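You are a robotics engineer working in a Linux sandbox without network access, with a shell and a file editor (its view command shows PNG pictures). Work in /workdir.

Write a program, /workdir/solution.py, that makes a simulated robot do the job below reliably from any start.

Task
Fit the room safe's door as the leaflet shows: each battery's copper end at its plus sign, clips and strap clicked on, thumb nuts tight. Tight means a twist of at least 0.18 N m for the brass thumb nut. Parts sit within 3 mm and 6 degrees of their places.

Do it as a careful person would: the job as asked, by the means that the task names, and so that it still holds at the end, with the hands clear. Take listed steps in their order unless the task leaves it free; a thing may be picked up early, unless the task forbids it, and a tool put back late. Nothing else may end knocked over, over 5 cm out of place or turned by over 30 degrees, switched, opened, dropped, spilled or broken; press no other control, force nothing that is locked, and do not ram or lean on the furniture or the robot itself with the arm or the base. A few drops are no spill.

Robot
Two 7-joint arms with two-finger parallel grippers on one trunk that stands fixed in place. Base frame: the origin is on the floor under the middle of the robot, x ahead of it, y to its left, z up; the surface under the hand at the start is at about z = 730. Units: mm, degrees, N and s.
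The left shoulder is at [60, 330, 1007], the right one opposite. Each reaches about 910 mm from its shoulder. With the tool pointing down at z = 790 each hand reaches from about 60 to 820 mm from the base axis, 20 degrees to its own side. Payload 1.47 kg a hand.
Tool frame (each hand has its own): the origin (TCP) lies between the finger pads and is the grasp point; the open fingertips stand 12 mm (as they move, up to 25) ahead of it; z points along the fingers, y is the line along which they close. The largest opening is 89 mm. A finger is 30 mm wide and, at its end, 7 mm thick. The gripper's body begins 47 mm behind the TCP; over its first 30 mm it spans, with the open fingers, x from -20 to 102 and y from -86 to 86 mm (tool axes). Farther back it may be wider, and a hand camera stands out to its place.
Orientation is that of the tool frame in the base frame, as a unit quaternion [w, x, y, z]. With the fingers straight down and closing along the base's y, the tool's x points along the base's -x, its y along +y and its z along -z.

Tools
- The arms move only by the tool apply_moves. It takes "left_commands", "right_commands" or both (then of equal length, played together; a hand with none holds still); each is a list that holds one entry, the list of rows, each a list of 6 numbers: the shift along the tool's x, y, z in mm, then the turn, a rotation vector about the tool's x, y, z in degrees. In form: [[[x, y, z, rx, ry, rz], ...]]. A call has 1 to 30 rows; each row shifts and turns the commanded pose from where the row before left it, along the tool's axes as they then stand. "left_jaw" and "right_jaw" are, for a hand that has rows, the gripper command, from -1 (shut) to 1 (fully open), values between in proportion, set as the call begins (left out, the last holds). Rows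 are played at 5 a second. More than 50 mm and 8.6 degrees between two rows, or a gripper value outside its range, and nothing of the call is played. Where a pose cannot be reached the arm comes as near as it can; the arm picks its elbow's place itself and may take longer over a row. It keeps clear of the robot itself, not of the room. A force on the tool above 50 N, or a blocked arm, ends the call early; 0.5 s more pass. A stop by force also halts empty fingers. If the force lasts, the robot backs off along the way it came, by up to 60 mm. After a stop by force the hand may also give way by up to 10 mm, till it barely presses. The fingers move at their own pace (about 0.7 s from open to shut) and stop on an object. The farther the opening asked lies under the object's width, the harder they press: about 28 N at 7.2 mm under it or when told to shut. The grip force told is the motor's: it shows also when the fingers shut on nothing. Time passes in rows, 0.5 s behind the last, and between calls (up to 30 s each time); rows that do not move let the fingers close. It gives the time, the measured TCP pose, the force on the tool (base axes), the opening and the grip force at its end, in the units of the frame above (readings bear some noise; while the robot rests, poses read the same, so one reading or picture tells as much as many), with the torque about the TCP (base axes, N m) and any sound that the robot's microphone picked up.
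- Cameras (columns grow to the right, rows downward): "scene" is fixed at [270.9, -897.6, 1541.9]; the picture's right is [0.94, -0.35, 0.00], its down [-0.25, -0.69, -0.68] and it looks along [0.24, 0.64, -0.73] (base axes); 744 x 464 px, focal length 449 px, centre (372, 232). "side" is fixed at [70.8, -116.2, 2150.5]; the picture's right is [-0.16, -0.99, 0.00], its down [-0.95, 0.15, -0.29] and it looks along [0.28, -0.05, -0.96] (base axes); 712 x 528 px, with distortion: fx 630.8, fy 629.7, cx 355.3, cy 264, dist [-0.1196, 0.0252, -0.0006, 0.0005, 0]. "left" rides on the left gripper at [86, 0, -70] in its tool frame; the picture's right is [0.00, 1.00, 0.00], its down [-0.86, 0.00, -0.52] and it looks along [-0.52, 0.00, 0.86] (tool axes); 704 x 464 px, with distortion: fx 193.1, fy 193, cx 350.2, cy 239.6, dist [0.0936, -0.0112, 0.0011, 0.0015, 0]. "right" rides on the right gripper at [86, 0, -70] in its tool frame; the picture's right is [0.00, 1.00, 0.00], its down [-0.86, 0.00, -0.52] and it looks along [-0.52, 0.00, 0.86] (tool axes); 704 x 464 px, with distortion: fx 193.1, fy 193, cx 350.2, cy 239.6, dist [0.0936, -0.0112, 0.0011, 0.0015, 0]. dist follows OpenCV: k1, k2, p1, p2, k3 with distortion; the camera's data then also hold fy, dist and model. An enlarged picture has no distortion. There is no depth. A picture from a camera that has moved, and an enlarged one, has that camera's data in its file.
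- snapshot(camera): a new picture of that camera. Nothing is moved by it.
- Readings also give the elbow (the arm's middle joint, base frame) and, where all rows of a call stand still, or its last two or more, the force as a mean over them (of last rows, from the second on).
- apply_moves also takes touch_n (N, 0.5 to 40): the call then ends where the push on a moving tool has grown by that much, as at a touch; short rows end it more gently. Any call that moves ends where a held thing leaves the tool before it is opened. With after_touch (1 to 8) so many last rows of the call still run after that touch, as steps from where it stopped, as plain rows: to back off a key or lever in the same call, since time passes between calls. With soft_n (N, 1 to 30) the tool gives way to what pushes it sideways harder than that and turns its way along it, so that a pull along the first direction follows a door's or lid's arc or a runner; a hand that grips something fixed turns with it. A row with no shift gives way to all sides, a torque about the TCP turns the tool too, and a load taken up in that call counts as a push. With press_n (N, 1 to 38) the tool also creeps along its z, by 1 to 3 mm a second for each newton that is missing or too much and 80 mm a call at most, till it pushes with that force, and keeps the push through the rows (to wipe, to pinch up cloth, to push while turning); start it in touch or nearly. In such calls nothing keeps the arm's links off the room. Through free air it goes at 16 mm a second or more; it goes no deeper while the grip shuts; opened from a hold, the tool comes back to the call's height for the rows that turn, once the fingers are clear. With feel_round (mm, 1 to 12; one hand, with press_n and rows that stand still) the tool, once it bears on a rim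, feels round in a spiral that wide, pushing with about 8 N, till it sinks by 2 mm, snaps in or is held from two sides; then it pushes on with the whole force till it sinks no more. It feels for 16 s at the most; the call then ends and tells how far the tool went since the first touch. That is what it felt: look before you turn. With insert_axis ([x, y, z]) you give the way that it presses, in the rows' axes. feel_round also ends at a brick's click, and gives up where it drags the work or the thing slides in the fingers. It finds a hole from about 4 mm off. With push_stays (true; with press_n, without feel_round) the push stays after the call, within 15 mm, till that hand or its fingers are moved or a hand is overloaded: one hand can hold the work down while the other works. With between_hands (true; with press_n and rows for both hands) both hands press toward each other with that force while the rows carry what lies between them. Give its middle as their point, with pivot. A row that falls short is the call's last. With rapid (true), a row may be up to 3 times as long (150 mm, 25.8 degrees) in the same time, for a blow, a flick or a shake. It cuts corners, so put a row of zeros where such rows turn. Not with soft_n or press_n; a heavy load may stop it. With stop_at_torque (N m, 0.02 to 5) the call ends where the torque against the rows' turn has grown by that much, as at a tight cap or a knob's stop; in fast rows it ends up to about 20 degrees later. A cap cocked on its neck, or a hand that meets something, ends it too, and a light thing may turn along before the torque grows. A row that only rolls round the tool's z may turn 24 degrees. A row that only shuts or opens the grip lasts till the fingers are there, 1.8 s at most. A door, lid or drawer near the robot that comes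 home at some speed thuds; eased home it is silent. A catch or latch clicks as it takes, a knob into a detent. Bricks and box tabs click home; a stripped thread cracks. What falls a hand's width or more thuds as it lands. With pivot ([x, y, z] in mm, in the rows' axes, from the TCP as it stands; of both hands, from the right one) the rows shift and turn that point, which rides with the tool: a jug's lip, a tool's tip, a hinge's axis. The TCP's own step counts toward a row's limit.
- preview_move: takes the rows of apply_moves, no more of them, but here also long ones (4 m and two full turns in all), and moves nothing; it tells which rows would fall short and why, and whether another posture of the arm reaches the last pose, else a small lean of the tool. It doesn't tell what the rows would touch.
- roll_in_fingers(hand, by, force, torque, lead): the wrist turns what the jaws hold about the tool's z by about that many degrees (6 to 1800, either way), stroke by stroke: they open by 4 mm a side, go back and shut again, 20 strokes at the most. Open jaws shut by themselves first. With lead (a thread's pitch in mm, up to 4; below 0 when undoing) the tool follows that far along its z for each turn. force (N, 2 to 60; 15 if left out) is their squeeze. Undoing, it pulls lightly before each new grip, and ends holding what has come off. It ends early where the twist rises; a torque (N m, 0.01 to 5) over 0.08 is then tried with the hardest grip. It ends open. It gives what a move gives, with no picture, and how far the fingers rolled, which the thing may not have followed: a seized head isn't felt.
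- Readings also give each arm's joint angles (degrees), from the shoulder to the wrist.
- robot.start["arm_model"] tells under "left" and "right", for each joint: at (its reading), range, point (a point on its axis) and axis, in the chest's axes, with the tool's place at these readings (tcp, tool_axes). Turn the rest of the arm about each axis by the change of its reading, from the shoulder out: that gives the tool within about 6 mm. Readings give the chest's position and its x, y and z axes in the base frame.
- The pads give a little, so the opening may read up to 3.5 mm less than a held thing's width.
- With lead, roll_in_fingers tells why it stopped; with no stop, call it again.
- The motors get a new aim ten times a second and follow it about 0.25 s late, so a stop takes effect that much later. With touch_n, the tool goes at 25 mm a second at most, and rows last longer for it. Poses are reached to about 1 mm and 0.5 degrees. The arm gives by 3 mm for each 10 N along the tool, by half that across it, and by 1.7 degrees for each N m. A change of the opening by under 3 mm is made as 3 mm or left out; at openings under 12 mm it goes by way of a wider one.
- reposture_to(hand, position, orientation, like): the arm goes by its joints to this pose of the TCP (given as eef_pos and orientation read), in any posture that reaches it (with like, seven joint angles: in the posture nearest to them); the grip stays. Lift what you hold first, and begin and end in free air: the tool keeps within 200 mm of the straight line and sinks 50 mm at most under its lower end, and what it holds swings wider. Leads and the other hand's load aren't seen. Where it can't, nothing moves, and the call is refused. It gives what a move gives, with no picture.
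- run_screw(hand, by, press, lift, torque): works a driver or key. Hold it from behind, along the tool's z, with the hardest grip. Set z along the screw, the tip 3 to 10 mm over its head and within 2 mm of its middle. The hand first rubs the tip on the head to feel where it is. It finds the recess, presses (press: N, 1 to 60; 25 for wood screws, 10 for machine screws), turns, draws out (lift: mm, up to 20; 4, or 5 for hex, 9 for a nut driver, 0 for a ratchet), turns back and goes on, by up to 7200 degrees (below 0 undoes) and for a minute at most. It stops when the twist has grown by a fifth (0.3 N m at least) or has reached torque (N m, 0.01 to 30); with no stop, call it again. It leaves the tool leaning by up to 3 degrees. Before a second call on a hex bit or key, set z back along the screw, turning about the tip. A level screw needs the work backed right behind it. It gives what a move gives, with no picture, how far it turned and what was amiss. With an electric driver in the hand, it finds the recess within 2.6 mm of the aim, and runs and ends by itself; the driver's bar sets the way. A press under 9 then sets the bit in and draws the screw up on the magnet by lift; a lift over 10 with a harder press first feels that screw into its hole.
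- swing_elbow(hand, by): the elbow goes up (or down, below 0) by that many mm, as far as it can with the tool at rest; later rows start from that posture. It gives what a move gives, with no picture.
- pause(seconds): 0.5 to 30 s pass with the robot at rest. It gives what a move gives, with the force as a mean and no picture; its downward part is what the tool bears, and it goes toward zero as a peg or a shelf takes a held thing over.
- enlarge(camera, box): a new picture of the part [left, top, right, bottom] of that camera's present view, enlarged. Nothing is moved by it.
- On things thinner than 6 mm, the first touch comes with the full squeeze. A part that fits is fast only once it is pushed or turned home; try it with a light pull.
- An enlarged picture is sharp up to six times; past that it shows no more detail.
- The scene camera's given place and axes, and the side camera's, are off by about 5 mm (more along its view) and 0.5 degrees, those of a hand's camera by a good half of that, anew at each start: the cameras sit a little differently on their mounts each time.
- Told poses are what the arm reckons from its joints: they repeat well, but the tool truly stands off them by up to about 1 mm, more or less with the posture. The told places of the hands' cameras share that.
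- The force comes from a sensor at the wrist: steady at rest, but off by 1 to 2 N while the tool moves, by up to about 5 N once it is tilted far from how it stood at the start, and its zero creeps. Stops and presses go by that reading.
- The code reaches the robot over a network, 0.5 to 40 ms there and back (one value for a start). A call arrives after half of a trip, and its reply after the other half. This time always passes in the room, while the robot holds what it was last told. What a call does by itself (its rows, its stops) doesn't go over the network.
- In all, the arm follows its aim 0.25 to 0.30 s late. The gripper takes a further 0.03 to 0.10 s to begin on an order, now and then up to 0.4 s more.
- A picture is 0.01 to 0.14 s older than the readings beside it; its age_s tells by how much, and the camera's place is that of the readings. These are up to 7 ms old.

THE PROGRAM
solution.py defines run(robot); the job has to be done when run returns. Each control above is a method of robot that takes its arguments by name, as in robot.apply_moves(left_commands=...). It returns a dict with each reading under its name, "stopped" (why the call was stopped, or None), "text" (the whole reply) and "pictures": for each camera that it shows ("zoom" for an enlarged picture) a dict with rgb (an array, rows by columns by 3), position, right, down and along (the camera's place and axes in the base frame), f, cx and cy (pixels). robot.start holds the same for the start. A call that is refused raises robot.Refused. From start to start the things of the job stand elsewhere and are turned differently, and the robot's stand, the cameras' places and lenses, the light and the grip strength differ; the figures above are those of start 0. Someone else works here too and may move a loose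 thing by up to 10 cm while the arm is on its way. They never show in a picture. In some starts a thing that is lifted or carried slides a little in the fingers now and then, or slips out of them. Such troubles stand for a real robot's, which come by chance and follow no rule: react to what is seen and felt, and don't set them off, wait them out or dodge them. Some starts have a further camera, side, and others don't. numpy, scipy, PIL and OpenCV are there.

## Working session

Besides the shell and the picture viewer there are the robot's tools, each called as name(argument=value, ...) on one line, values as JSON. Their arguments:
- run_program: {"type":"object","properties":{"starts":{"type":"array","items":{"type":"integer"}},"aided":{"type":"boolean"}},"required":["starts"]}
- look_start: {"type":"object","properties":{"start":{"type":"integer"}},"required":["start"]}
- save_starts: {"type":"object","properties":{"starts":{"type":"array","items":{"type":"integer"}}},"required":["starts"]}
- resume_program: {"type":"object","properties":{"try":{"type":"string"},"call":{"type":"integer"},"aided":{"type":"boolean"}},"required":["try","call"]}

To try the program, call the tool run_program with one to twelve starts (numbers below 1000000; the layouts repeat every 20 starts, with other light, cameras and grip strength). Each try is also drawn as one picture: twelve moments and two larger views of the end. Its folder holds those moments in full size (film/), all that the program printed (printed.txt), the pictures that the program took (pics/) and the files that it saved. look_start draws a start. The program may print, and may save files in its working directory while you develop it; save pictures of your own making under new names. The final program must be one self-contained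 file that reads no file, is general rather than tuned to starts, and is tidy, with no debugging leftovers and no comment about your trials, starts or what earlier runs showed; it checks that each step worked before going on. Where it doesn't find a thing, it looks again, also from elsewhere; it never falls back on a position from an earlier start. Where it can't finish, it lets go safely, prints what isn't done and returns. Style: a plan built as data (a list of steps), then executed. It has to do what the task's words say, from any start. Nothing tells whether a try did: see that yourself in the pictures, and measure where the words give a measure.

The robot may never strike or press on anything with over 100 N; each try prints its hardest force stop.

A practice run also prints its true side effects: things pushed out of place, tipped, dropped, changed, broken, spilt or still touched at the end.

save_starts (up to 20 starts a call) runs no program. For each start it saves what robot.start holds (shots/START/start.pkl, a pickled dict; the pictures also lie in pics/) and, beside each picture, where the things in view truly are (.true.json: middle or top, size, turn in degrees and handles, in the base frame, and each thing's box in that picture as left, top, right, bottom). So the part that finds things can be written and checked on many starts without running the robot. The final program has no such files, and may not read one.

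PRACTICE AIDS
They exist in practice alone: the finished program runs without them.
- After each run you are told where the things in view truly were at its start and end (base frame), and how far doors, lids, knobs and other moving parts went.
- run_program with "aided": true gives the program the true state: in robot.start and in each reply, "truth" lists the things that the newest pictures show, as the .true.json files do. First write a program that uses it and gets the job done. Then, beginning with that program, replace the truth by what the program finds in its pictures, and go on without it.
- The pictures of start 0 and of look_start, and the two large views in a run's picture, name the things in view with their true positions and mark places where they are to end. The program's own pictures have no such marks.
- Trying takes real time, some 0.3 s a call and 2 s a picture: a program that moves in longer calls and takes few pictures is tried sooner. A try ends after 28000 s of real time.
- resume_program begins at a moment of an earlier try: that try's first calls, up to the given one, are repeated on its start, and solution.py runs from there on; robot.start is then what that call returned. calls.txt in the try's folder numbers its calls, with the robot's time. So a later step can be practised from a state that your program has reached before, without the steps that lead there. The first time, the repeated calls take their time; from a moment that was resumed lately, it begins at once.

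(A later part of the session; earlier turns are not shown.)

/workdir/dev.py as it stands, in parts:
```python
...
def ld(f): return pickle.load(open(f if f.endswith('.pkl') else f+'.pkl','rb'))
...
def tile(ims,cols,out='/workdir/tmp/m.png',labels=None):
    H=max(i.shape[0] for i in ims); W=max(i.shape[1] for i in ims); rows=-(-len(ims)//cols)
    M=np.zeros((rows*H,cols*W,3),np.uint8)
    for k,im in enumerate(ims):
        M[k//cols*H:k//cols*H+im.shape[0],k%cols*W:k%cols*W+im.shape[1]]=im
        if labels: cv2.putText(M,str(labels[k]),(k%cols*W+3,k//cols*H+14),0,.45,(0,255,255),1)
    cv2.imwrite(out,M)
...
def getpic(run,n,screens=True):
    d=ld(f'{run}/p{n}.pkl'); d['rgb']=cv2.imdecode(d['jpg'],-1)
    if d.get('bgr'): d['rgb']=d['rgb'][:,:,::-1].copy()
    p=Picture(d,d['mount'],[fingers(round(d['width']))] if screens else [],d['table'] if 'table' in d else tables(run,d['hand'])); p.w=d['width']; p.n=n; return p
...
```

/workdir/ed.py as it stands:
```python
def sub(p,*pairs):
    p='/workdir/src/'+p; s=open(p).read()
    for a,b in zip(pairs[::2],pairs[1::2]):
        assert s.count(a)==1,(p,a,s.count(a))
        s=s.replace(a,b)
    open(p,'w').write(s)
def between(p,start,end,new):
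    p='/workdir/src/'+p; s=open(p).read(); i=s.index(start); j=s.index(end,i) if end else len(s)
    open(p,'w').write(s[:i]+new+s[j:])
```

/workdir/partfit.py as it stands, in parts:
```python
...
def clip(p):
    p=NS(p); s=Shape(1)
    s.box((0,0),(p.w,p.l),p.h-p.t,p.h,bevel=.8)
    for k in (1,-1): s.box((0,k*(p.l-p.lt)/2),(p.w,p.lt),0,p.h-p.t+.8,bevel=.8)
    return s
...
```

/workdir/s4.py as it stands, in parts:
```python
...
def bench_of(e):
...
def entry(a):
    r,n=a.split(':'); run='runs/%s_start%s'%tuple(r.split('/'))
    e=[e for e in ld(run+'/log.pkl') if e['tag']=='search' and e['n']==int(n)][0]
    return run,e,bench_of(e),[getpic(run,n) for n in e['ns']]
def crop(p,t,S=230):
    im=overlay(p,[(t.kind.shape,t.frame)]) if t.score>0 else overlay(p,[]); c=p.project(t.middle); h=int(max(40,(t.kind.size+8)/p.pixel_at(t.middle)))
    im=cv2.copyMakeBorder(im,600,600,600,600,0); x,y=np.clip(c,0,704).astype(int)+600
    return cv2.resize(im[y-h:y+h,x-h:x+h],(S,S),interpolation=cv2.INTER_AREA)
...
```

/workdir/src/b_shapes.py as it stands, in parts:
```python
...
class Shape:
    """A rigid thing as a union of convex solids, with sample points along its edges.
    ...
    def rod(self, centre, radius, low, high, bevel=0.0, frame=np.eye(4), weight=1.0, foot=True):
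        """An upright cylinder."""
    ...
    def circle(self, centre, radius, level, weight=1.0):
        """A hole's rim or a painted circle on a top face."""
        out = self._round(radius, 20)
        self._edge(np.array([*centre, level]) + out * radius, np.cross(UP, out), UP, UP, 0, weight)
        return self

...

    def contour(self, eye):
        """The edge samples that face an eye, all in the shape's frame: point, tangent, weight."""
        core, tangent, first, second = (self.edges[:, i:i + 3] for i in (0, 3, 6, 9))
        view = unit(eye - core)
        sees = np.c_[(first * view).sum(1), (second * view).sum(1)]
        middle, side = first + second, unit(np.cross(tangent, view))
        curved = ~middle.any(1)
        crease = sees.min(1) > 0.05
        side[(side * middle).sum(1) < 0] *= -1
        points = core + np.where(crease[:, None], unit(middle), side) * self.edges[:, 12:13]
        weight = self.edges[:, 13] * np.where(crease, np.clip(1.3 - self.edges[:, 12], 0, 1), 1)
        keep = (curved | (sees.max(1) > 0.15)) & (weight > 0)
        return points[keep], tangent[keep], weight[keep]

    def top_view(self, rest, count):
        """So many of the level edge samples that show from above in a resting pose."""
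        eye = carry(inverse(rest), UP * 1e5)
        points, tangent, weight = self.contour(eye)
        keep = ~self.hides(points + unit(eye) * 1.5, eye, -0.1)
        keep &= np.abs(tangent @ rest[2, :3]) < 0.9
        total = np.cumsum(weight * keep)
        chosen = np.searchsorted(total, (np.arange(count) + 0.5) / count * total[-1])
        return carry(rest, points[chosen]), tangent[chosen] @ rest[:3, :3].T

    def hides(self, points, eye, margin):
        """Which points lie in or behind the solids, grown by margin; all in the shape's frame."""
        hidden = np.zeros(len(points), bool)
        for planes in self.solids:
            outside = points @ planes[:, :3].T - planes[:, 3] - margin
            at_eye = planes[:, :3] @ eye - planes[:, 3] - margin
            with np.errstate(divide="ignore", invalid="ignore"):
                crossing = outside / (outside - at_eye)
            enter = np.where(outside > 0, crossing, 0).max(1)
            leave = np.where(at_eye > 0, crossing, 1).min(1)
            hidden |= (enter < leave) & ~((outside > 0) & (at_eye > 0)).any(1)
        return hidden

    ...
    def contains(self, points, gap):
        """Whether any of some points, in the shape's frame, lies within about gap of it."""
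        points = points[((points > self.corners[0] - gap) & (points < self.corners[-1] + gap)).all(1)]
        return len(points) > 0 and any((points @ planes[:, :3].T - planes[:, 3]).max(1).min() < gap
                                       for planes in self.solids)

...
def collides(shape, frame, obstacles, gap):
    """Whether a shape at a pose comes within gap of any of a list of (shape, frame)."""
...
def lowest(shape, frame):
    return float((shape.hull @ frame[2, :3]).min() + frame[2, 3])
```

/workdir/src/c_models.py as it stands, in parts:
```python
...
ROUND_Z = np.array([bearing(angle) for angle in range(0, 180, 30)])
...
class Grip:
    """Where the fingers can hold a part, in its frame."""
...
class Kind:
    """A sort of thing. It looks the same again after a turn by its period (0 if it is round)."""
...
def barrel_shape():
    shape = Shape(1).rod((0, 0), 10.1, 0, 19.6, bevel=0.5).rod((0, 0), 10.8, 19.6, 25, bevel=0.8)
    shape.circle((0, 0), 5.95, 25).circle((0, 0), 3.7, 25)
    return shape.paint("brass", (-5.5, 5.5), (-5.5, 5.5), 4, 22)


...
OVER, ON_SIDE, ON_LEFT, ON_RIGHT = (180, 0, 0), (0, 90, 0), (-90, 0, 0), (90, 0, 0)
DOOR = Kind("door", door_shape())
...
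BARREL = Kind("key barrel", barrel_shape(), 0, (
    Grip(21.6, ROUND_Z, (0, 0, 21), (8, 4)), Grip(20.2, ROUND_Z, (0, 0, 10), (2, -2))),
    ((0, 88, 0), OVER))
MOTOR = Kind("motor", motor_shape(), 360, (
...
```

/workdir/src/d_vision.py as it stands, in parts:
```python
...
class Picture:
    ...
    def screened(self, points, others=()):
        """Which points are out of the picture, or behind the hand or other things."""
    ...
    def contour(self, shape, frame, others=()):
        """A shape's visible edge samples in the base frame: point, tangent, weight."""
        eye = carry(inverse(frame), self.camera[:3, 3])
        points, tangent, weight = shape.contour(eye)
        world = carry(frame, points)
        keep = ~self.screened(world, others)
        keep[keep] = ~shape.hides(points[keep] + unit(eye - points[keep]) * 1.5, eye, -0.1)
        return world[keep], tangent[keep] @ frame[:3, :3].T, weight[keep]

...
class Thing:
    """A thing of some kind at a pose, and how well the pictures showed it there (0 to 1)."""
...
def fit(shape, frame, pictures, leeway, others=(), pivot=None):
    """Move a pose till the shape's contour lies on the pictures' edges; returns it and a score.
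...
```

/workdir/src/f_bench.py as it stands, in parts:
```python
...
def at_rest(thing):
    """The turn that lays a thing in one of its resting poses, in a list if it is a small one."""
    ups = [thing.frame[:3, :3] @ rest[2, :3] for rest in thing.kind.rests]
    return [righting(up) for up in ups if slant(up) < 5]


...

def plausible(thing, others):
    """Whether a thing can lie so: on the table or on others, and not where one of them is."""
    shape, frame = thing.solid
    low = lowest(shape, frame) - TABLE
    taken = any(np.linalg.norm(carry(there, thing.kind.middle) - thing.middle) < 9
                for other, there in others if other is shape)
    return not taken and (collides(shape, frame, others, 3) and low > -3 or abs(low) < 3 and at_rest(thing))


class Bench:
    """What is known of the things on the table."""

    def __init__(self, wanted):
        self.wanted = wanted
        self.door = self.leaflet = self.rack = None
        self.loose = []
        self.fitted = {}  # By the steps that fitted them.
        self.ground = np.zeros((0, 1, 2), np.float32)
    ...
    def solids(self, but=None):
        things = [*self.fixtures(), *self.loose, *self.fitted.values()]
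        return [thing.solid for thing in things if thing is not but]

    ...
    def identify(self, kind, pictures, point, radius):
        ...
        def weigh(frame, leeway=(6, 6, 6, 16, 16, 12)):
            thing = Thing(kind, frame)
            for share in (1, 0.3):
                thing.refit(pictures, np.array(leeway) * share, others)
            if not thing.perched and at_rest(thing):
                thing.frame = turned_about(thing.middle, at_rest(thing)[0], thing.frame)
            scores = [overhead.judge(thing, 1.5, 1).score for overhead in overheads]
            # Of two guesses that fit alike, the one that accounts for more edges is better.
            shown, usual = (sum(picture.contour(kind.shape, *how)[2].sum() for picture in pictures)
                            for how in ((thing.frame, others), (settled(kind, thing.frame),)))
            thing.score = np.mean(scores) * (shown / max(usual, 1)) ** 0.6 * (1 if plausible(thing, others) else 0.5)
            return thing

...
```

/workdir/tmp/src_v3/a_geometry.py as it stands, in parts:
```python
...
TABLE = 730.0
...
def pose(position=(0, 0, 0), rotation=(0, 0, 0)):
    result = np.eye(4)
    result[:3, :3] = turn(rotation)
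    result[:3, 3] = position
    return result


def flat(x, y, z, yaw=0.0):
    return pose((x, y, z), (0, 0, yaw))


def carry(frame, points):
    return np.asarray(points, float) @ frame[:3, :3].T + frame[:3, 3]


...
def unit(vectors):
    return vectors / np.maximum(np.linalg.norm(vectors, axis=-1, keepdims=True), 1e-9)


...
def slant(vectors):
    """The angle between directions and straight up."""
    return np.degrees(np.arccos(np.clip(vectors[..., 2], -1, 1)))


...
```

```bash
cd /workdir && python - <<'E'
from ed import *
between('b_shapes.py','    def contour(self, eye):','    def hides(','''    def contour(self, eye):
        """The edge samples that an eye sees, all in the shape's frame: point, tangent, weight."""
        core, tangent, first, second = (self.edges[:, i:i + 3] for i in (0, 3, 6, 9))
        radius, weight = self.edges[:, 12:13], self.edges[:, 13]
        view = unit(eye - core)
        sees = np.c_[(first * view).sum(1), (second * view).sum(1)]
        middle, side = unit(first + second), unit(np.cross(tangent, view))
        curved, crease = ~middle.any(1), sees.min(1) > 0.05
        side[(side * middle).sum(1) < 0] *= -1
        points = core + np.where(crease[:, None], middle, side) * radius
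        weight = weight * np.where(crease, np.clip(1.3 - radius[:, 0], 0, 1), 1)
        keep = (curved | (sees.max(1) > 0.15)) & (weight > 0)
        keep[keep] = ~self.hides((points + 0.42 * radius * middle + 1.5 * view)[keep], eye, -0.1)
        return points[keep], tangent[keep], weight[keep]

    def top_view(self, rest, count):
        """So many of the level edge samples that show from above in a resting pose."""
        points, tangent, weight = self.contour(carry(inverse(rest), (3e4, 2e4, 2e5)))
        total = np.cumsum(weight * (np.abs(tangent @ rest[2, :3]) < 0.9))
        chosen = np.searchsorted(total, (np.arange(count) + 0.5) / count * total[-1])
        return carry(rest, points[chosen]), tangent[chosen] @ rest[:3, :3].T

''')
sub('b_shapes.py','(3e4, 2e4, 2e5)','UP * 1e5')
sub('d_vision.py','''        eye = carry(inverse(frame), self.camera[:3, 3])
        points, tangent, weight = shape.contour(eye)
        world = carry(frame, points)
        keep = ~self.screened(world, others)
        keep[keep] = ~shape.hides(points[keep] + unit(eye - points[keep]) * 1.5, eye, -0.1)
''','''        points, tangent, weight = shape.contour(carry(inverse(frame), self.camera[:3, 3]))
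        world = carry(frame, points)
        keep = ~self.screened(world, others)
''')
E
cat s1.py s2.py s5.py; export OMP_NUM_THREADS=1; time python s4.py near
```

```text
from dev import *
# show raw pictures: cols scale RUN/START:n,n,n ...
cols=int(sys.argv[1]); k=float(sys.argv[2])
ims=[];lab=[]
for a in sys.argv[3:]:
    r,ns=a.split(':'); run='runs/%s_start%s'%tuple(r.split('/'))
    for n in ns.split(','):
        p=getpic(run,int(n)); ims.append(cv2.resize(overlay(p,[]),None,fx=k,fy=k,interpolation=cv2.INTER_AREA)); lab.append(r+' p'+n)
tile(ims,cols,labels=lab)
from dev import *
# overlays of log entries by picture number: cols scale RUN/START:n,n
cols=int(sys.argv[1]); k=float(sys.argv[2]); ims=[];lab=[]
for a in sys.argv[3:]:
    r,ns=a.split(':'); run='runs/%s_start%s'%tuple(r.split('/')); L=ld(run+'/log.pkl')
    for n in ns.split(','):
        p=getpic(run,int(n)); es=[e for e in L if e['n']==int(n) and e['tag']!='search']
        ims.append(cv2.resize(overlay(p,[(KN[e['kind']].shape,e['frame']) for e in es]),None,fx=k,fy=k,interpolation=cv2.INTER_AREA)); lab.append(r+' p'+n+' '+','.join(e['tag'] for e in es))
tile(ims,cols,labels=lab)
from s4 import *
R=ld('tmp/s4.pkl'); ims=[];lab=[]
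for a in expand(' '.join(sys.argv[1:])):
    run,e,B,P=entry(a); t=Thing(KN[e['kind']],R[a],1)
    ims.append(np.hstack([crop(p,t,340) for p in P[:2]])); lab.append(a+' t%d'%t.tilt)
tile(ims,2,labels=lab)
016/3:16 5s  locking bar [(0.59, ([ 453., -740.,  747.]), 0), (0.53, ([ 447., -742.,  741.]), 90), (0.53, ([ 459., -738.,  741.]), 90)]
016/3:27 8s  locking bar [(0.61, ([ 370., -420.,  751.]), 10), (0.57, ([ 368., -419.,  739.]), 170), (0.56, ([ 375., -419.,  744.]), 98)]
016/3:58 5s  clip [(0.75, ([ 397., -516.,  740.]), 180), (0.73, ([ 397., -516.,  739.]), 0), (0.63, ([ 397., -516.,  739.]), 90)]
016/3:64 5s  clip [(0.68, ([ 397., -515.,  739.]), 180), (0.6, ([ 397., -515.,  739.]), 0), (0.54, ([ 397., -515.,  739.]), 90)]
016/3:71 6s  clip [(0.73, ([ 389., -529.,  739.]), 90), (0.61, ([ 390., -529.,  736.]), 90), (0.42, ([ 390., -539.,  737.]), 90)]
016/3:77 5s  clip [(0.73, ([ 389., -529.,  739.]), 90), (0.44, ([ 390., -539.,  736.]), 90), (0.32, ([ 390., -528.,  737.]), 0)]
016/3:84 5s  clip [(0.72, ([ 385., -565.,  739.]), 0), (0.71, ([ 384., -565.,  736.]), 0), (0.71, ([ 385., -564.,  739.]), 180)]
016/3:110 8s  yoke [(0.81, ([ 442., -351.,  761.]), 9), (0.69, ([ 444., -349.,  748.]), 170), (0.6, ([ 444., -349.,  750.]), 171)]
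016/3:121 6s  key barrel [(0.24, ([ 501., -192.,  757.]), 82), (0.19, ([ 504., -195.,  756.]), 87), (0.19, ([ 503., -193.,  755.]), 95)]
016/3:185 6s  motor [(0.49, ([ 445., -247.,  748.]), 89), (0.45, ([ 445., -247.,  751.]), 85), (0.39, ([ 445., -247.,  747.]), 0)]
016/3:211 16s  small gear [(0.46, ([ 440., -271.,  748.]), 10), (0.42, ([ 439., -270.,  745.]), 0), (0.29, ([ 440., -270.,  750.]), 0)]
016/3:279 18s  large gear [(0.35, ([ 385., -224.,  752.]), 25), (0.34, ([ 386., -225.,  752.]), 22), (0.25, ([ 385., -225.,  751.]), 17)]
016/3:336 8s  circuit board [(0.72, ([ 393., -192.,  763.]), 19), (0.58, ([ 393., -192.,  763.]), 19), (0.5, ([ 394., -191.,  765.]), 15)]
016/3:371 6s  battery [(0.79, ([492., -45., 736.]), 0), (0.3, ([505., -38., 739.]), 0), (0.22, ([492., -46., 744.]), 10)]
016/3:390 5s  battery [(0.79, ([ 439., -126.,  756.]), 0), (0.33, ([ 437., -129.,  745.]), 7), (0.28, ([ 439., -135.,  757.]), 0)]
016/3:401 5s  battery [(0.68, ([ 410., -152.,  750.]), 11), (0.63, ([ 410., -152.,  754.]), 14), (0.63, ([ 410., -153.,  752.]), 6)]
016/3:425 5s  thumb nut [(0.67, ([ 523., -374.,  744.]), 0), (0.57, ([ 523., -374.,  747.]), 180), (0.3, ([ 524., -373.,  756.]), 177)]
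016/3:439 5s  thumb nut [(0.73, ([ 529., -447.,  739.]), 0), (0.38, ([ 530., -445.,  738.]), 180), (0.31, ([ 529., -447.,  742.]), 179)]
016/6:29 6s  clip [(0.8, ([ 435., -303.,  756.]), 13), (0.64, ([ 435., -303.,  756.]), 104), (0.55, ([ 435., -305.,  760.]), 180)]
016/6:45 8s  yoke [(0.84, ([ 326., -367.,  740.]), 0), (0.4, ([ 329., -366.,  743.]), 81), (0.39, ([ 328., -367.,  742.]), 96)]
016/6:58 6s  key barrel [(0.75, ([ 465., -113.,  750.]), 4), (0.52, ([ 465., -110.,  753.]), 8), (0.43, ([ 465., -110.,  757.]), 174)]
016/6:67 6s  motor [(0.48, ([ 424., -124.,  752.]), 0), (0.47, ([ 423., -121.,  745.]), 0), (0.4, ([ 424., -124.,  754.]), 11)]
016/6:78 18s  small gear [(0.68, ([ 353., -125.,  745.]), 0), (0.35, ([ 353., -125.,  750.]), 4), (0.31, ([ 353., -125.,  738.]), 180)]
016/6:149 10s  circuit board [(0.61, ([324., -74., 745.]), 0), (0.52, ([324., -73., 749.]), 1), (0.44, ([324., -74., 746.]), 1)]
016/6:214 6s  battery [(0.84, ([397., -39., 752.]), 15), (0.57, ([398., -40., 753.]), 6), (0.46, ([398., -41., 754.]), 0)]
016/6:225 6s  battery [(0.81, ([539.,  -2., 738.]), 0), (0.18, ([534.,   3., 751.]), 0), (0.15, ([540.,  -2., 748.]), 0)]
016/6:241 9s  strap [(0.91, ([392., -33., 750.]), 10), (0.84, ([392., -32., 751.]), 11), (0.74, ([392., -34., 761.]), 169)]
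016/1:16 9s  locking bar [(0.55, ([ 415., -303.,  740.]), 90), (0.51, ([ 423., -312.,  740.]), 90), (0.5, ([ 419., -307.,  746.]), 0)]
016/1:47 5s  clip [(0.67, ([ 290., -294.,  739.]), 180), (0.53, ([ 289., -295.,  736.]), 0), (0.52, ([ 290., -294.,  739.]), 90)]
016/1:73 5s  clip [(0.81, ([ 315., -169.,  744.]), 4), (0.54, ([ 315., -169.,  744.]), 92), (0.44, ([ 316., -169.,  742.]), 94)]
016/1:107 7s  yoke [(0.62, ([ 404., -295.,  745.]), 139), (0.33, ([ 402., -293.,  746.]), 16), (0.22, ([ 415., -299.,  741.]), 109)]
016/2:21 8s  locking bar [(0.33, ([ 495., -349.,  764.]), 0), (0.32, ([ 501., -348.,  775.]), 2), (0.31, ([ 508., -347.,  765.]), 83)]
016/2:53 5s  clip [(0.95, ([ 456., -391.,  739.]), 90), (0.53, ([ 462., -384.,  739.]), 90), (0.42, ([ 456., -391.,  739.]), 0)]
016/2:79 8s  yoke [(0.82, ([ 473., -317.,  761.]), 10), (0.68, ([ 475., -317.,  748.]), 170), (0.57, ([ 481., -317.,  762.]), 10)]
016/2:90 6s  key barrel [(0.3, ([ 566., -119.,  745.]), 94), (0.26, ([ 566., -118.,  743.]), 91), (0.18, ([ 566., -117.,  750.]), 99)]
017/1:91 4s  strap [(0.66, ([496., 106., 738.]), 180), (0.49, ([496., 105., 739.]), 0), (0.41, ([496., 105., 737.]), 90)]
017/5:50 9s  small gear [(0.69, ([736.,   2., 738.]), 0), (0.34, ([736.,   2., 731.]), 180), (0.15, ([737.,   9., 739.]), 180)]
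real	2m19.940s
user	4m31.966s
sys	0m0.343s
```

View /workdir/tmp/m.png

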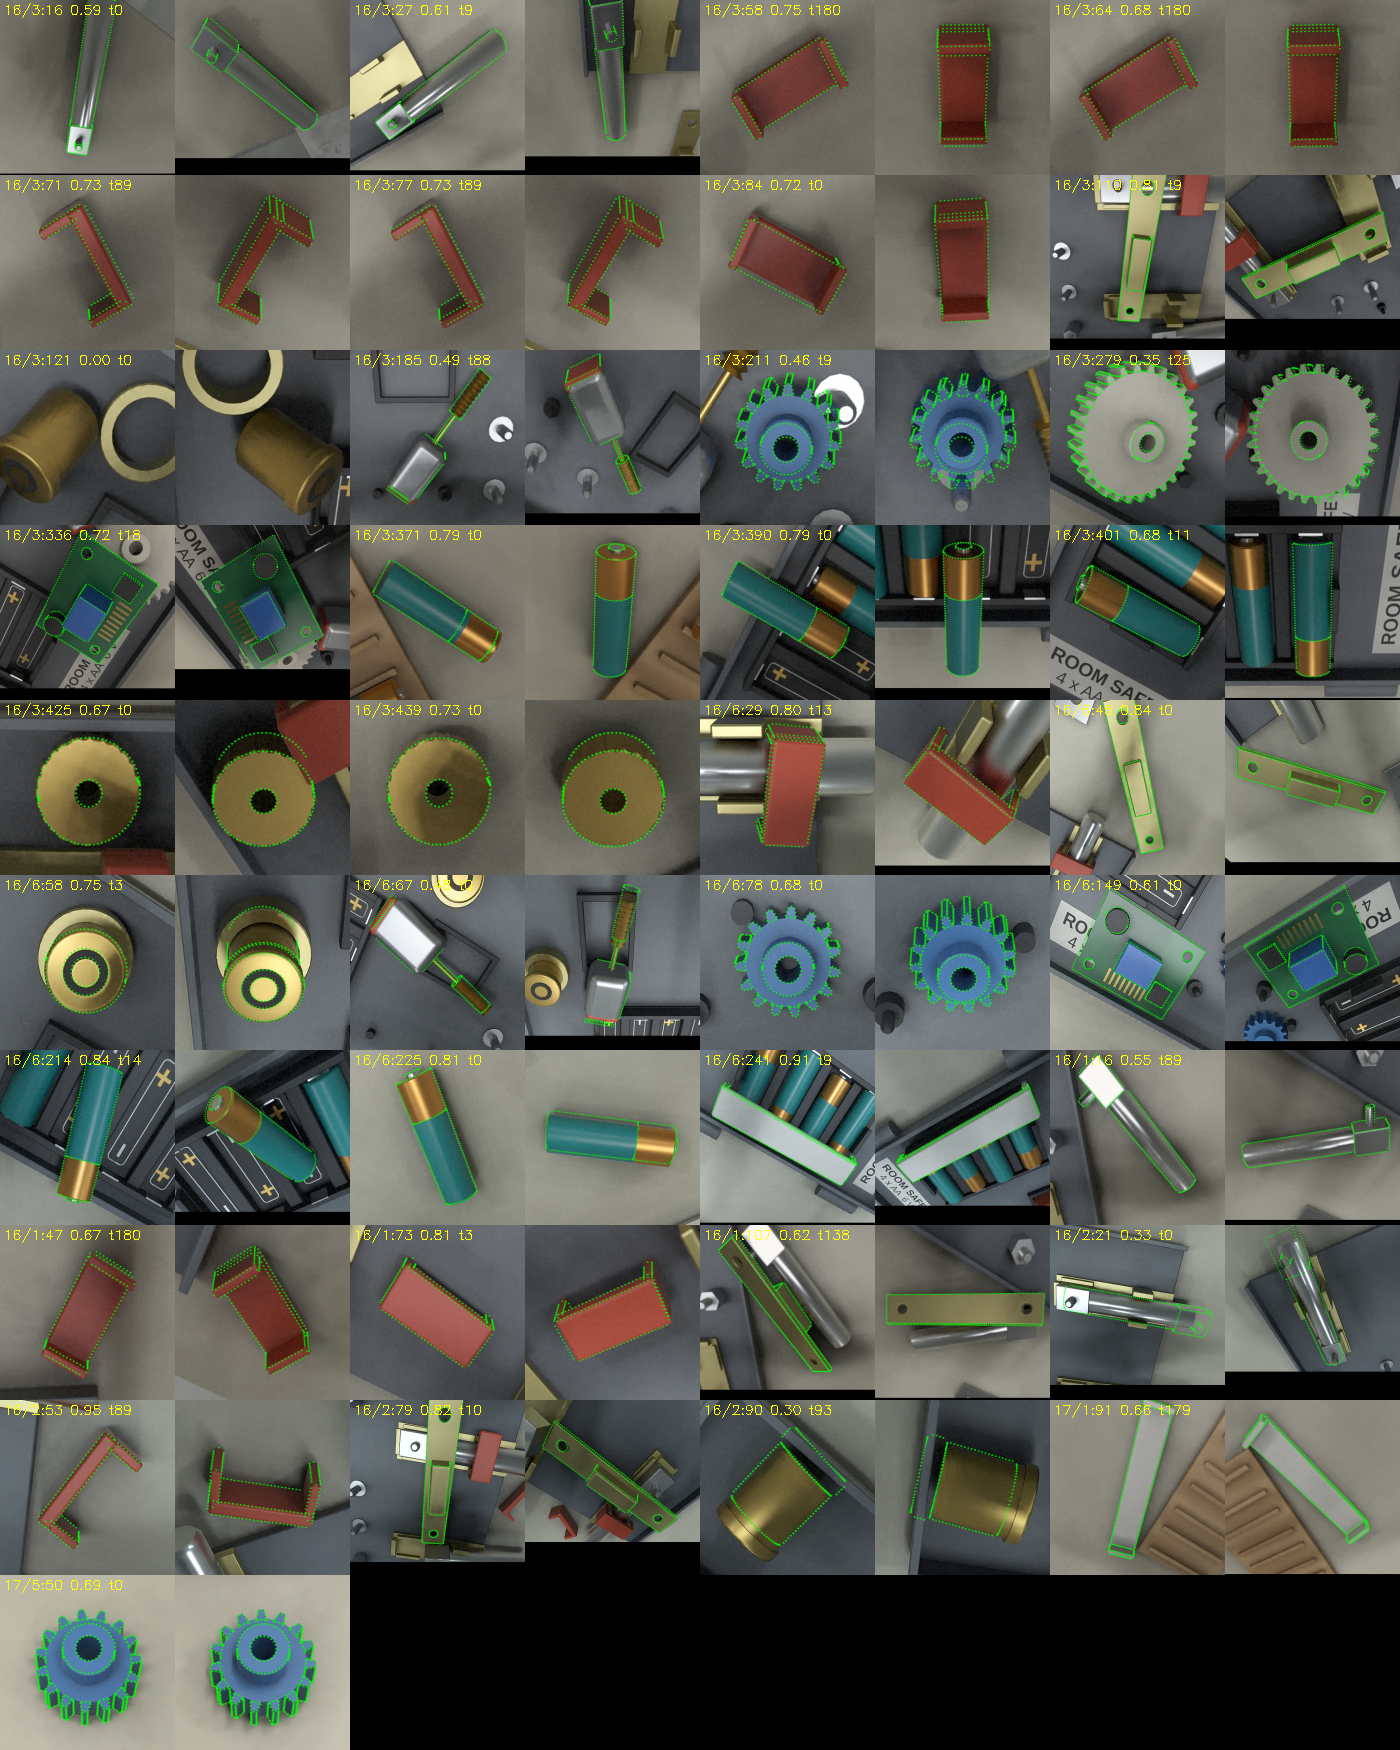

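```bash
cd /workdir && export OMP_NUM_THREADS=1; python s5.py 016/3:121,185,84 016/2:90,21 016/6:67
```

```text
(no output)
```

View /workdir/tmp/m.png

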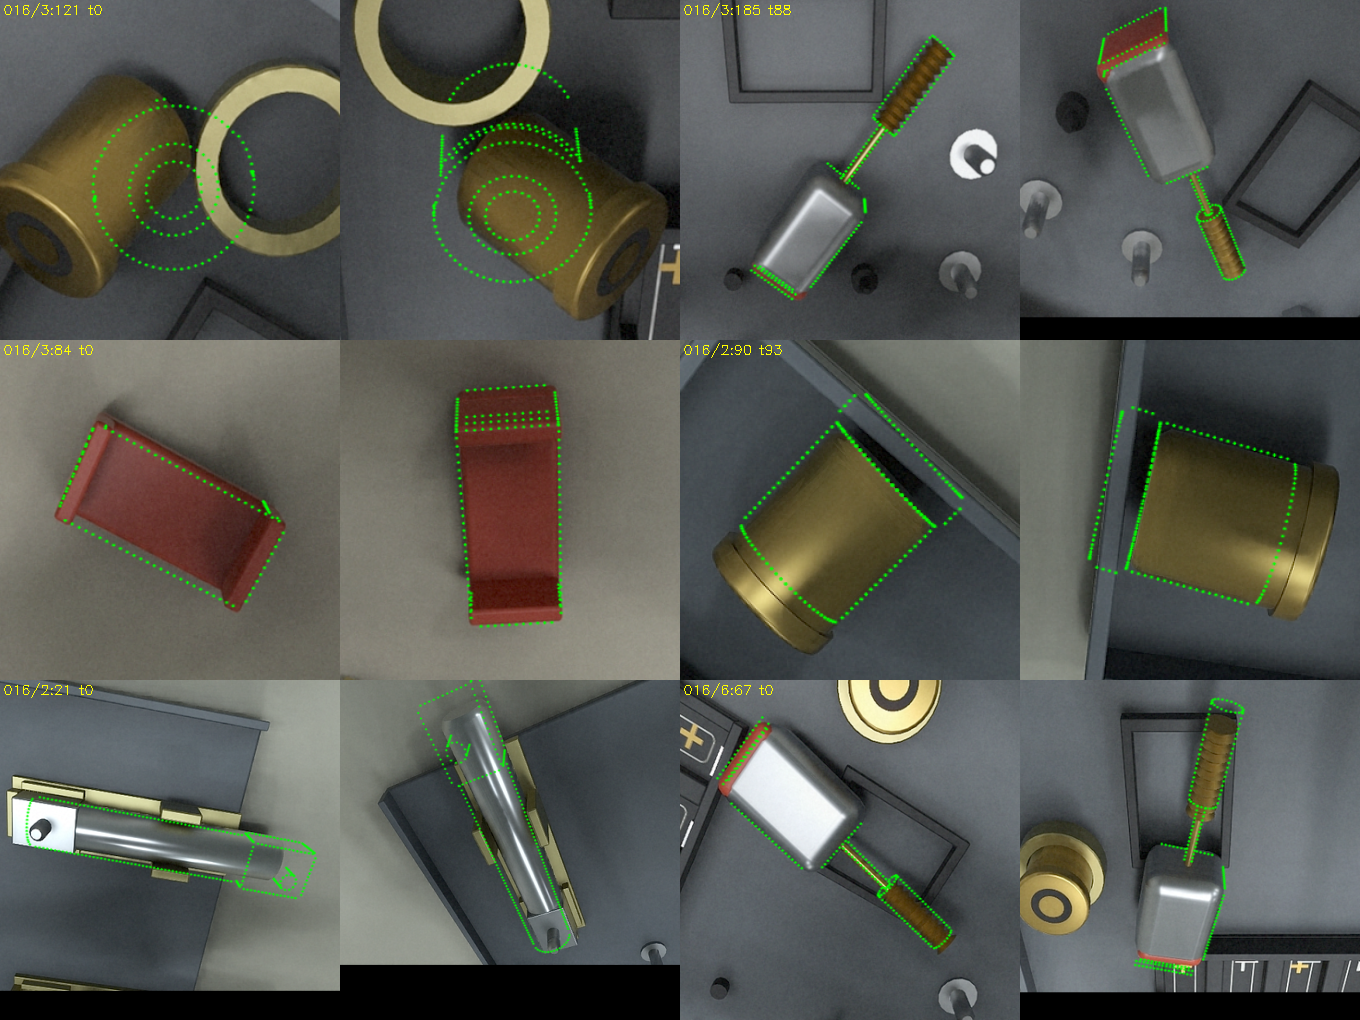

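```bash
cd /workdir && export OMP_NUM_THREADS=1; grep -h -A1 -E "FOUND (motor|key barrel)|DROP (motor|key)" runs/016_start{3,6,2}/printed.txt | cut -c1-260; cat > t.py <<'E'
from s4 import *
from scipy.optimize import minimize
def shp(r,h,R,H,b0=0.5,b1=0.8):
    s=Shape(1).rod((0,0),r,0,h,bevel=b0).rod((0,0),R,h,H,bevel=b1); s.circle((0,0),5.95,H).circle((0,0),3.7,H); return s
ims=[]
for a,seed in (('016/2:90',None),('016/3:121',None)):
    run,e,B,P=entry(a); best=[]
    c={'016/2:90':(566,-119,746),'016/3:121':(501,-192,750)}[a]
    for yaw in range(0,360,20):
      for tilt in (70,88):
        for d in (-6,0,6):
            f=flat(*c,yaw)@pose((d,0,0),(0,tilt,0))@pose((0,0,-12.5))
            f,s=fit(BARREL.shape,f,P,(6,6,6,16,16,12),(),pose(carry(f,(0,0,12.5))))
            best.append((s,f))
    best.sort(key=lambda x:-x[0]); s,f=best[0]; print(a,[round(b[0],2) for b in best[:6]],carry(f,(0,0,12.5)),slant(f[:3,2]))
    for r,h,R,H in [(10.1,19.6,10.8,25),(10.1,21,10.8,25),(10.1,22,10.8,25),(10,22,11,25),(10,22,11,26),(10,21,11,24),(10,23,11,26),(10,22,11,25.5),(10.3,22,11.3,26),(10.5,22,11.5,26)]:
        g,s2=fit(shp(r,h,R,H),f,P,(2,2,3,3,3,3),(),pose(carry(f,(0,0,12.5)))); print('  ',r,h,R,H,round(s2,2),carry(g,(0,0,12.5)),slant(g[:3,2]).round(1),round(lowest(shp(r,h,R,H),g),1))
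    t=Thing(BARREL,f,1); ims+= [crop(p,t,480) for p in P]
tile(ims,2)
E
python t.py
```

```text
DROP key barrel at [-78.46  54.85  59.9 ]
key barrel: practice drop
--
DROP motor at [-13.19  16.44  59.9 ]
motor: practice drop
--
FOUND motor 0.33 [ 444.79 -247.34  747.85] tilt 90 door [-17.2    1.94  17.75]
TRUE [([444.0, -248.0, 747.0], [78.0, 24.0, 20.0])]
--
FOUND motor 0.33 [ 444.81 -247.22  747.8 ] tilt 90 door [-17.32   1.96  17.7 ]
TRUE [([444.0, -248.0, 747.0], [78.0, 24.0, 20.0])]
--
FOUND motor 0.31 [ 444.8  -246.96  747.88] tilt 90 door [-17.58   1.95  17.78]
TRUE [([444.0, -248.0, 747.0], [78.0, 24.0, 20.0])]
--
FOUND motor 0.32 [ 444.72 -247.11  747.74] tilt 90 door [-17.43   1.87  17.64]
TRUE [([444.0, -248.0, 747.0], [78.0, 24.0, 20.0])]
--
FOUND motor 0.31 [ 444.82 -247.05  747.82] tilt 90 door [-17.49   1.97  17.72]
TRUE [([444.0, -248.0, 747.0], [78.0, 24.0, 20.0])]
--
FOUND motor 0.33 [ 444.88 -247.06  748.05] tilt 90 door [-17.48   2.03  17.95]
TRUE [([444.0, -248.0, 747.0], [78.0, 24.0, 20.0])]
--
FOUND key barrel 0.8 [ 464.99 -112.97  750.16] tilt 4 door [-51.81  72.93  20.6 ]
TRUE [([465.0, -113.0, 748.0], [22.0, 22.0, 26.0])]
--
DROP motor at [-43.46  27.56  60.49]
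motor: practice drop
--
FOUND motor 0.56 [ 424.16 -124.14  754.66] tilt 12 door [-40.88  31.05  25.14]
TRUE [([424.0, -124.0, 753.0], [78.0, 24.0, 20.0])]
--
DROP key barrel at [-78.69  50.88  61.62]
key barrel: practice drop
016/2:90 [0.42, 0.42, 0.42, 0.36, 0.35, 0.33] [ 566.15 -119.22  745.39] 91.8525927704781
   10.1 19.6 10.8 25 0.42 [ 566.12 -119.21  745.36] 91.9 734.1
   10.1 21 10.8 25 0.4 [ 564.78 -118.98  745.58] 91.7 734.4
   10.1 22 10.8 25 0.53 [ 563.8  -118.66  745.73] 91.7 734.6
   10 22 11 25 0.57 [ 563.85 -118.8   746.15] 91.5 734.8
   10 22 11 26 0.56 [ 563.85 -118.81  746.19] 91.6 734.8
   10 21 11 24 0.45 [ 564.81 -118.96  745.92] 91.7 734.6
   10 23 11 26 0.36 [ 565.61 -119.07  745.83] 91.5 734.5
   10 22 11 25.5 0.54 [ 563.85 -118.79  746.16] 91.7 734.8
   10.3 22 11.3 26 0.51 [ 563.98 -118.39  746.26] 91.8 734.6
   10.5 22 11.5 26 0.5 [ 564.06 -118.2   746.25] 91.7 734.3
016/3:121 [0.33, 0.3, 0.27, 0.26, 0.25, 0.23] [ 498.6  -187.62  751.94] 69.4918012960146
   10.1 19.6 10.8 25 0.34 [ 498.61 -187.59  752.05] 69.3 738.2
   10.1 21 10.8 25 0.34 [ 499.76 -187.85  751.52] 68.9 737.6
   10.1 22 10.8 25 0.36 [ 500.3  -188.16  750.7 ] 68.5 736.7
   10 22 11 25 0.36 [ 500.23 -188.14  750.54] 68.5 736.7
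   10 22 11 26 0.33 [ 500.25 -188.12  750.54] 68.6 736.7
   10 21 11 24 0.35 [ 499.74 -187.78  751.42] 68.8 737.6
   10 23 11 26 0.25 [ 499.52 -187.46  750.95] 69.1 737.1
   10 22 11 25.5 0.34 [ 500.19 -188.18  750.61] 68.6 736.7
   10.3 22 11.3 26 0.34 [ 500.22 -188.04  750.45] 68.6 736.3
   10.5 22 11.5 26 0.32 [ 500.16 -188.12  750.58] 68.5 736.2
```

View /workdir/tmp/m.png

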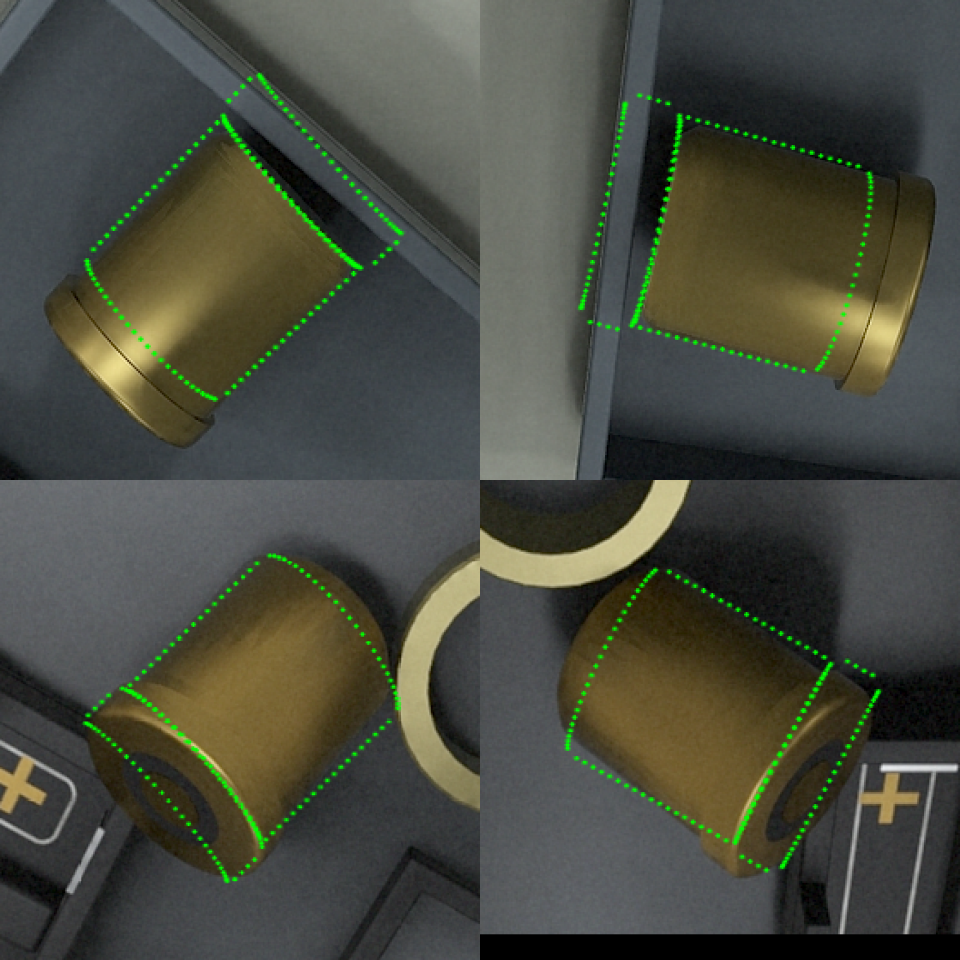

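```bash
cd /workdir && export OMP_NUM_THREADS=1; cat > t.py <<'E'
from s4 import *
def shp(r,h,R,H,b0,b1,c1,c2,top):
    s=Shape(1).rod((0,0),r,0,h+3,bevel=b0).rod((0,0),R,h,H,bevel=b1); s.circle((0,0),c1,top).circle((0,0),c2,top); return s
p0=[10,22,11,25.5,1.2,0.8,5.95,3.7,25.7]
cases=[]
for a,c in (('016/2:90',(566,-119,746)),('016/3:121',(501,-192,750))):
    run,e,B,P=entry(a); best=[]; S=shp(*p0)
    for yaw in range(0,360,20):
      for tilt in (55,70,88):
        for d in (-5,0,5):
            f=flat(*c,yaw)@pose((d,0,0),(0,tilt,0))@pose((0,0,-12.5))
            f,s=fit(S,f,P,(6,6,6,16,16,12),(),pose(carry(f,(0,0,12.5))))
            best.append((s,f))
    best.sort(key=lambda x:-x[0]); s,f=best[0]; print(a,[round(b[0],2) for b in best[:6]],carry(f,(0,0,12.5)),slant(f[:3,2]))
    cases.append([P,f,(1,1,1,3,3,0),()])
for r in ('017_start1','017_start2','017_start4','017_start8','017_start9'):
    L=ld(f'runs/{r}/log.pkl')
    for e in L:
        if e['kind']=='key barrel' and e['tag'] in('see','seated'):
            f=e['frame'].copy(); f=pose(f[:3,3]); f[2,3]=730 if e['tag']=='see' else 735
            cases.append([[getpic('runs/'+r,e['n'])],f,(2,2,0.3,.1,.1,0),[t for t in bench_of(e).solids() if t[0] is not BARREL.rough] if e['tag']=='seated' else ()])
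def sc(p): 
    S=shp(*p); return np.array([fit(S,f,P,l,o,pose(carry(f,(0,0,12.5))))[1] for P,f,l,o in cases])
p=np.array(p0,float); cur=sc(p); print(cur)
W=np.array([3,3]+[1]*(len(cases)-2))
for st in (0.4,0.2,0.1):
  for i in range(len(p)):
    for d in (st,-st):
        while True:
            q=p.copy(); q[i]+=d
            if q[i]<0: break
            s=sc(q)
            if s@W>cur@W+0.01: p,cur=q,s
            else: break
  print(p,cur,flush=True)
ims=[]
K=Kind('b',shp(*p))
for P,f,l,o in cases[:6]:
    t=Thing(K,fit(K.shape,f,P,l,o,pose(carry(f,(0,0,12.5))))[0],1); ims+= [crop(q,t,340) for q in P]
tile(ims,4)
E
time python t.py
```

```text
016/2:90 [0.62, 0.61, 0.59, 0.55, 0.55, 0.54] [ 560.49 -117.83  746.12] 84.60634302349351
016/3:121 [0.49, 0.47, 0.33, 0.33, 0.31, 0.31] [ 499.83 -187.71  751.33] 50.64686476037824
[0.62 0.49 0.6  0.65 0.62 0.65 0.64 0.64 0.66 0.65 0.65 0.64 0.63]
[10.   21.2  11.   25.5   2.    1.2   5.95  3.7  26.1 ] [0.71 0.55 0.71 0.79 0.76 0.85 0.78 0.85 0.77 0.79 0.88 0.76 0.83]
[ 9.8  21.2  11.   25.7   1.6   1.2   5.95  3.7  26.1 ] [0.73 0.57 0.7  0.84 0.75 0.83 0.78 0.84 0.77 0.79 0.89 0.79 0.84]
[ 9.9  21.2  11.   25.7   1.7   1.3   5.95  3.6  26.1 ] [0.72 0.57 0.71 0.83 0.78 0.87 0.79 0.85 0.78 0.79 0.89 0.78 0.86]
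real	0m26.516s
user	0m26.398s
sys	0m0.102s
```

View /workdir/tmp/m.png

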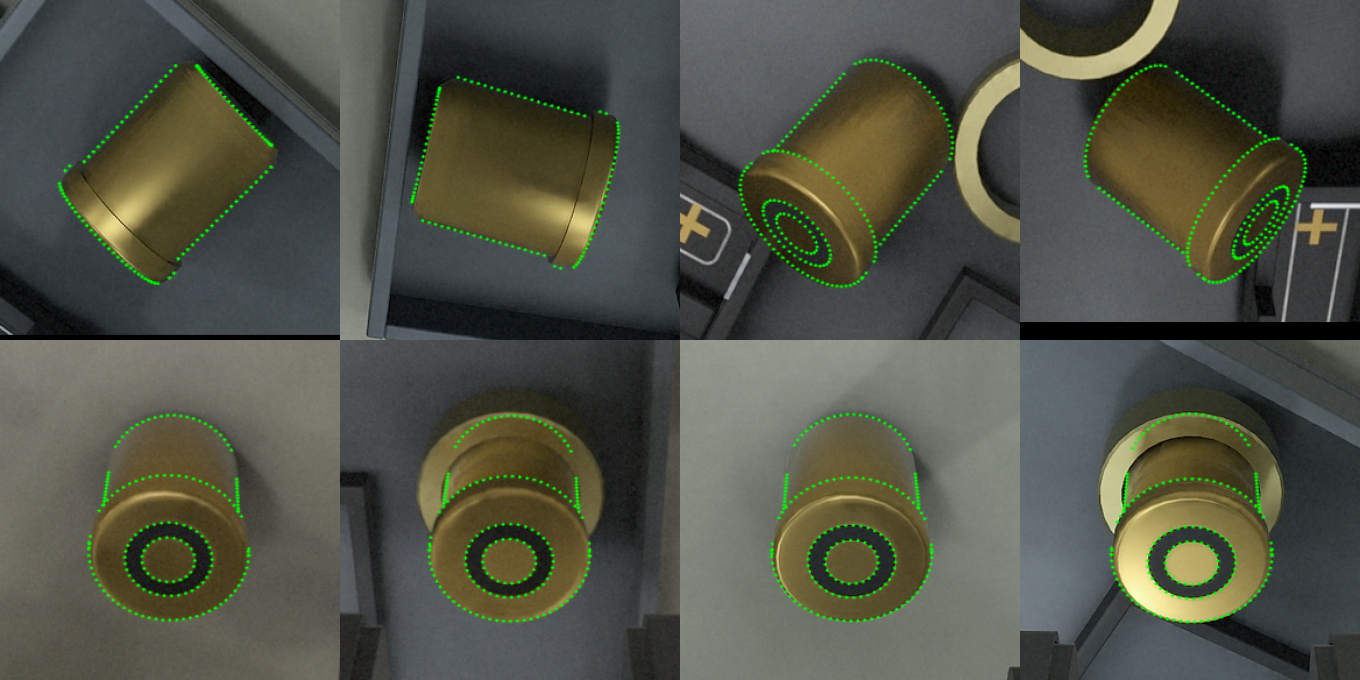

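```bash
cd /workdir && export OMP_NUM_THREADS=1; python - <<'E'
from ed import *
sub('c_models.py','''    shape = Shape(1).rod((0, 0), 10.1, 0, 19.6, bevel=0.5).rod((0, 0), 10.8, 19.6, 25, bevel=0.8)
    shape.circle((0, 0), 5.95, 25).circle((0, 0), 3.7, 25)
''','''    shape = Shape(1).rod((0, 0), 9.95, 0, 24, bevel=1.7).rod((0, 0), 11, 21.2, 25.8, bevel=1.3)
    shape.circle((0, 0), 5.95, 26).circle((0, 0), 3.65, 26)
''','Grip(21.6, ROUND_Z, (0, 0, 21), (8, 4)), Grip(20.2, ROUND_Z, (0, 0, 10), (2, -2))','Grip(22, ROUND_Z, (0, 0, 22), (9, 4)), Grip(20, ROUND_Z, (0, 0, 10), (2, -2))',
'((0, 88, 0), OVER))','((0, 87, 0), OVER))')
sub('b_shapes.py','''        curved, crease = ~middle.any(1), sees.min(1) > 0.05
''','''        curved, crease = ~middle.any(1), sees.min(1) > 0.05
        grazing = np.where(radius[:, 0] > 1.3, 0.05, 0.15)
''','keep = (curved | (sees.max(1) > 0.15)) & (weight > 0)','keep = (curved | (sees.max(1) > grazing)) & (weight > 0)')
between('f_bench.py','def plausible(','class Bench:','''def plausibility(thing, others):
    """1 if a thing lies on the table or on others, less if it hangs in the air, 0 inside a part."""
    shape, frame = thing.solid
    low, core = lowest(shape, frame) - TABLE, carry(frame, np.vstack(list(shape.paints.values())))
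    if any(other is not DOOR.shape and other.contains(carry(inverse(there), core), -1.5) for other, there in others):
        return 0.0
    return 1.0 if low > -3 and collides(shape, frame, others, 3) or abs(low) < 3 and at_rest(thing) else 0.5


''')
sub('f_bench.py','** 0.6 * (1 if plausible(thing, others) else 0.5)','** 0.6 * plausibility(thing, others)')
E
python s4.py 016/3:121,185,84,58,16 016/2:90,21 016/6:67,58 016/1:16; python s5.py 016/3:121,185,16 016/2:90,21 016/6:67
```

```text
016/3:121 6s  key barrel [(0.26, ([ 501., -188.,  754.]), 165), (0.23, ([ 505., -188.,  758.]), 171), (0.23, ([ 500., -188.,  753.]), 104)]
016/3:185 6s  motor [(0.48, ([ 445., -247.,  748.]), 92), (0.39, ([ 445., -247.,  751.]), 87), (0.35, ([ 445., -247.,  748.]), 10)]
016/3:84 5s  clip [(0.72, ([ 385., -565.,  739.]), 0), (0.71, ([ 384., -565.,  736.]), 0), (0.71, ([ 385., -564.,  739.]), 180)]
016/3:58 6s  clip [(0.75, ([ 397., -516.,  740.]), 180), (0.73, ([ 397., -516.,  739.]), 0), (0.63, ([ 397., -516.,  739.]), 90)]
016/3:16 5s  locking bar [(0.59, ([ 453., -740.,  747.]), 0), (0.53, ([ 447., -742.,  741.]), 90), (0.53, ([ 459., -738.,  741.]), 90)]
016/2:90 6s  key barrel [(0.58, ([ 560., -118.,  746.]), 87), (0.39, ([ 564., -119.,  746.]), 86), (0.27, ([ 565., -120.,  749.]), 90)]
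016/2:21 8s  locking bar [(0.31, ([ 503., -337.,  773.]), 13), (0.31, ([ 501., -348.,  775.]), 2), (0.31, ([ 501., -346.,  762.]), 173)]
016/6:67 7s  motor [(0.49, ([ 423., -121.,  745.]), 1), (0.45, ([ 423., -125.,  750.]), 4), (0.41, ([ 424., -122.,  751.]), 10)]
016/6:58 6s  key barrel [(0.75, ([ 465., -113.,  750.]), 3), (0.47, ([ 465., -112.,  754.]), 180), (0.37, ([ 465., -114.,  753.]), 0)]
016/1:16 9s  locking bar [(0.55, ([ 415., -303.,  740.]), 90), (0.51, ([ 423., -312.,  740.]), 90), (0.5, ([ 419., -307.,  746.]), 0)]
```

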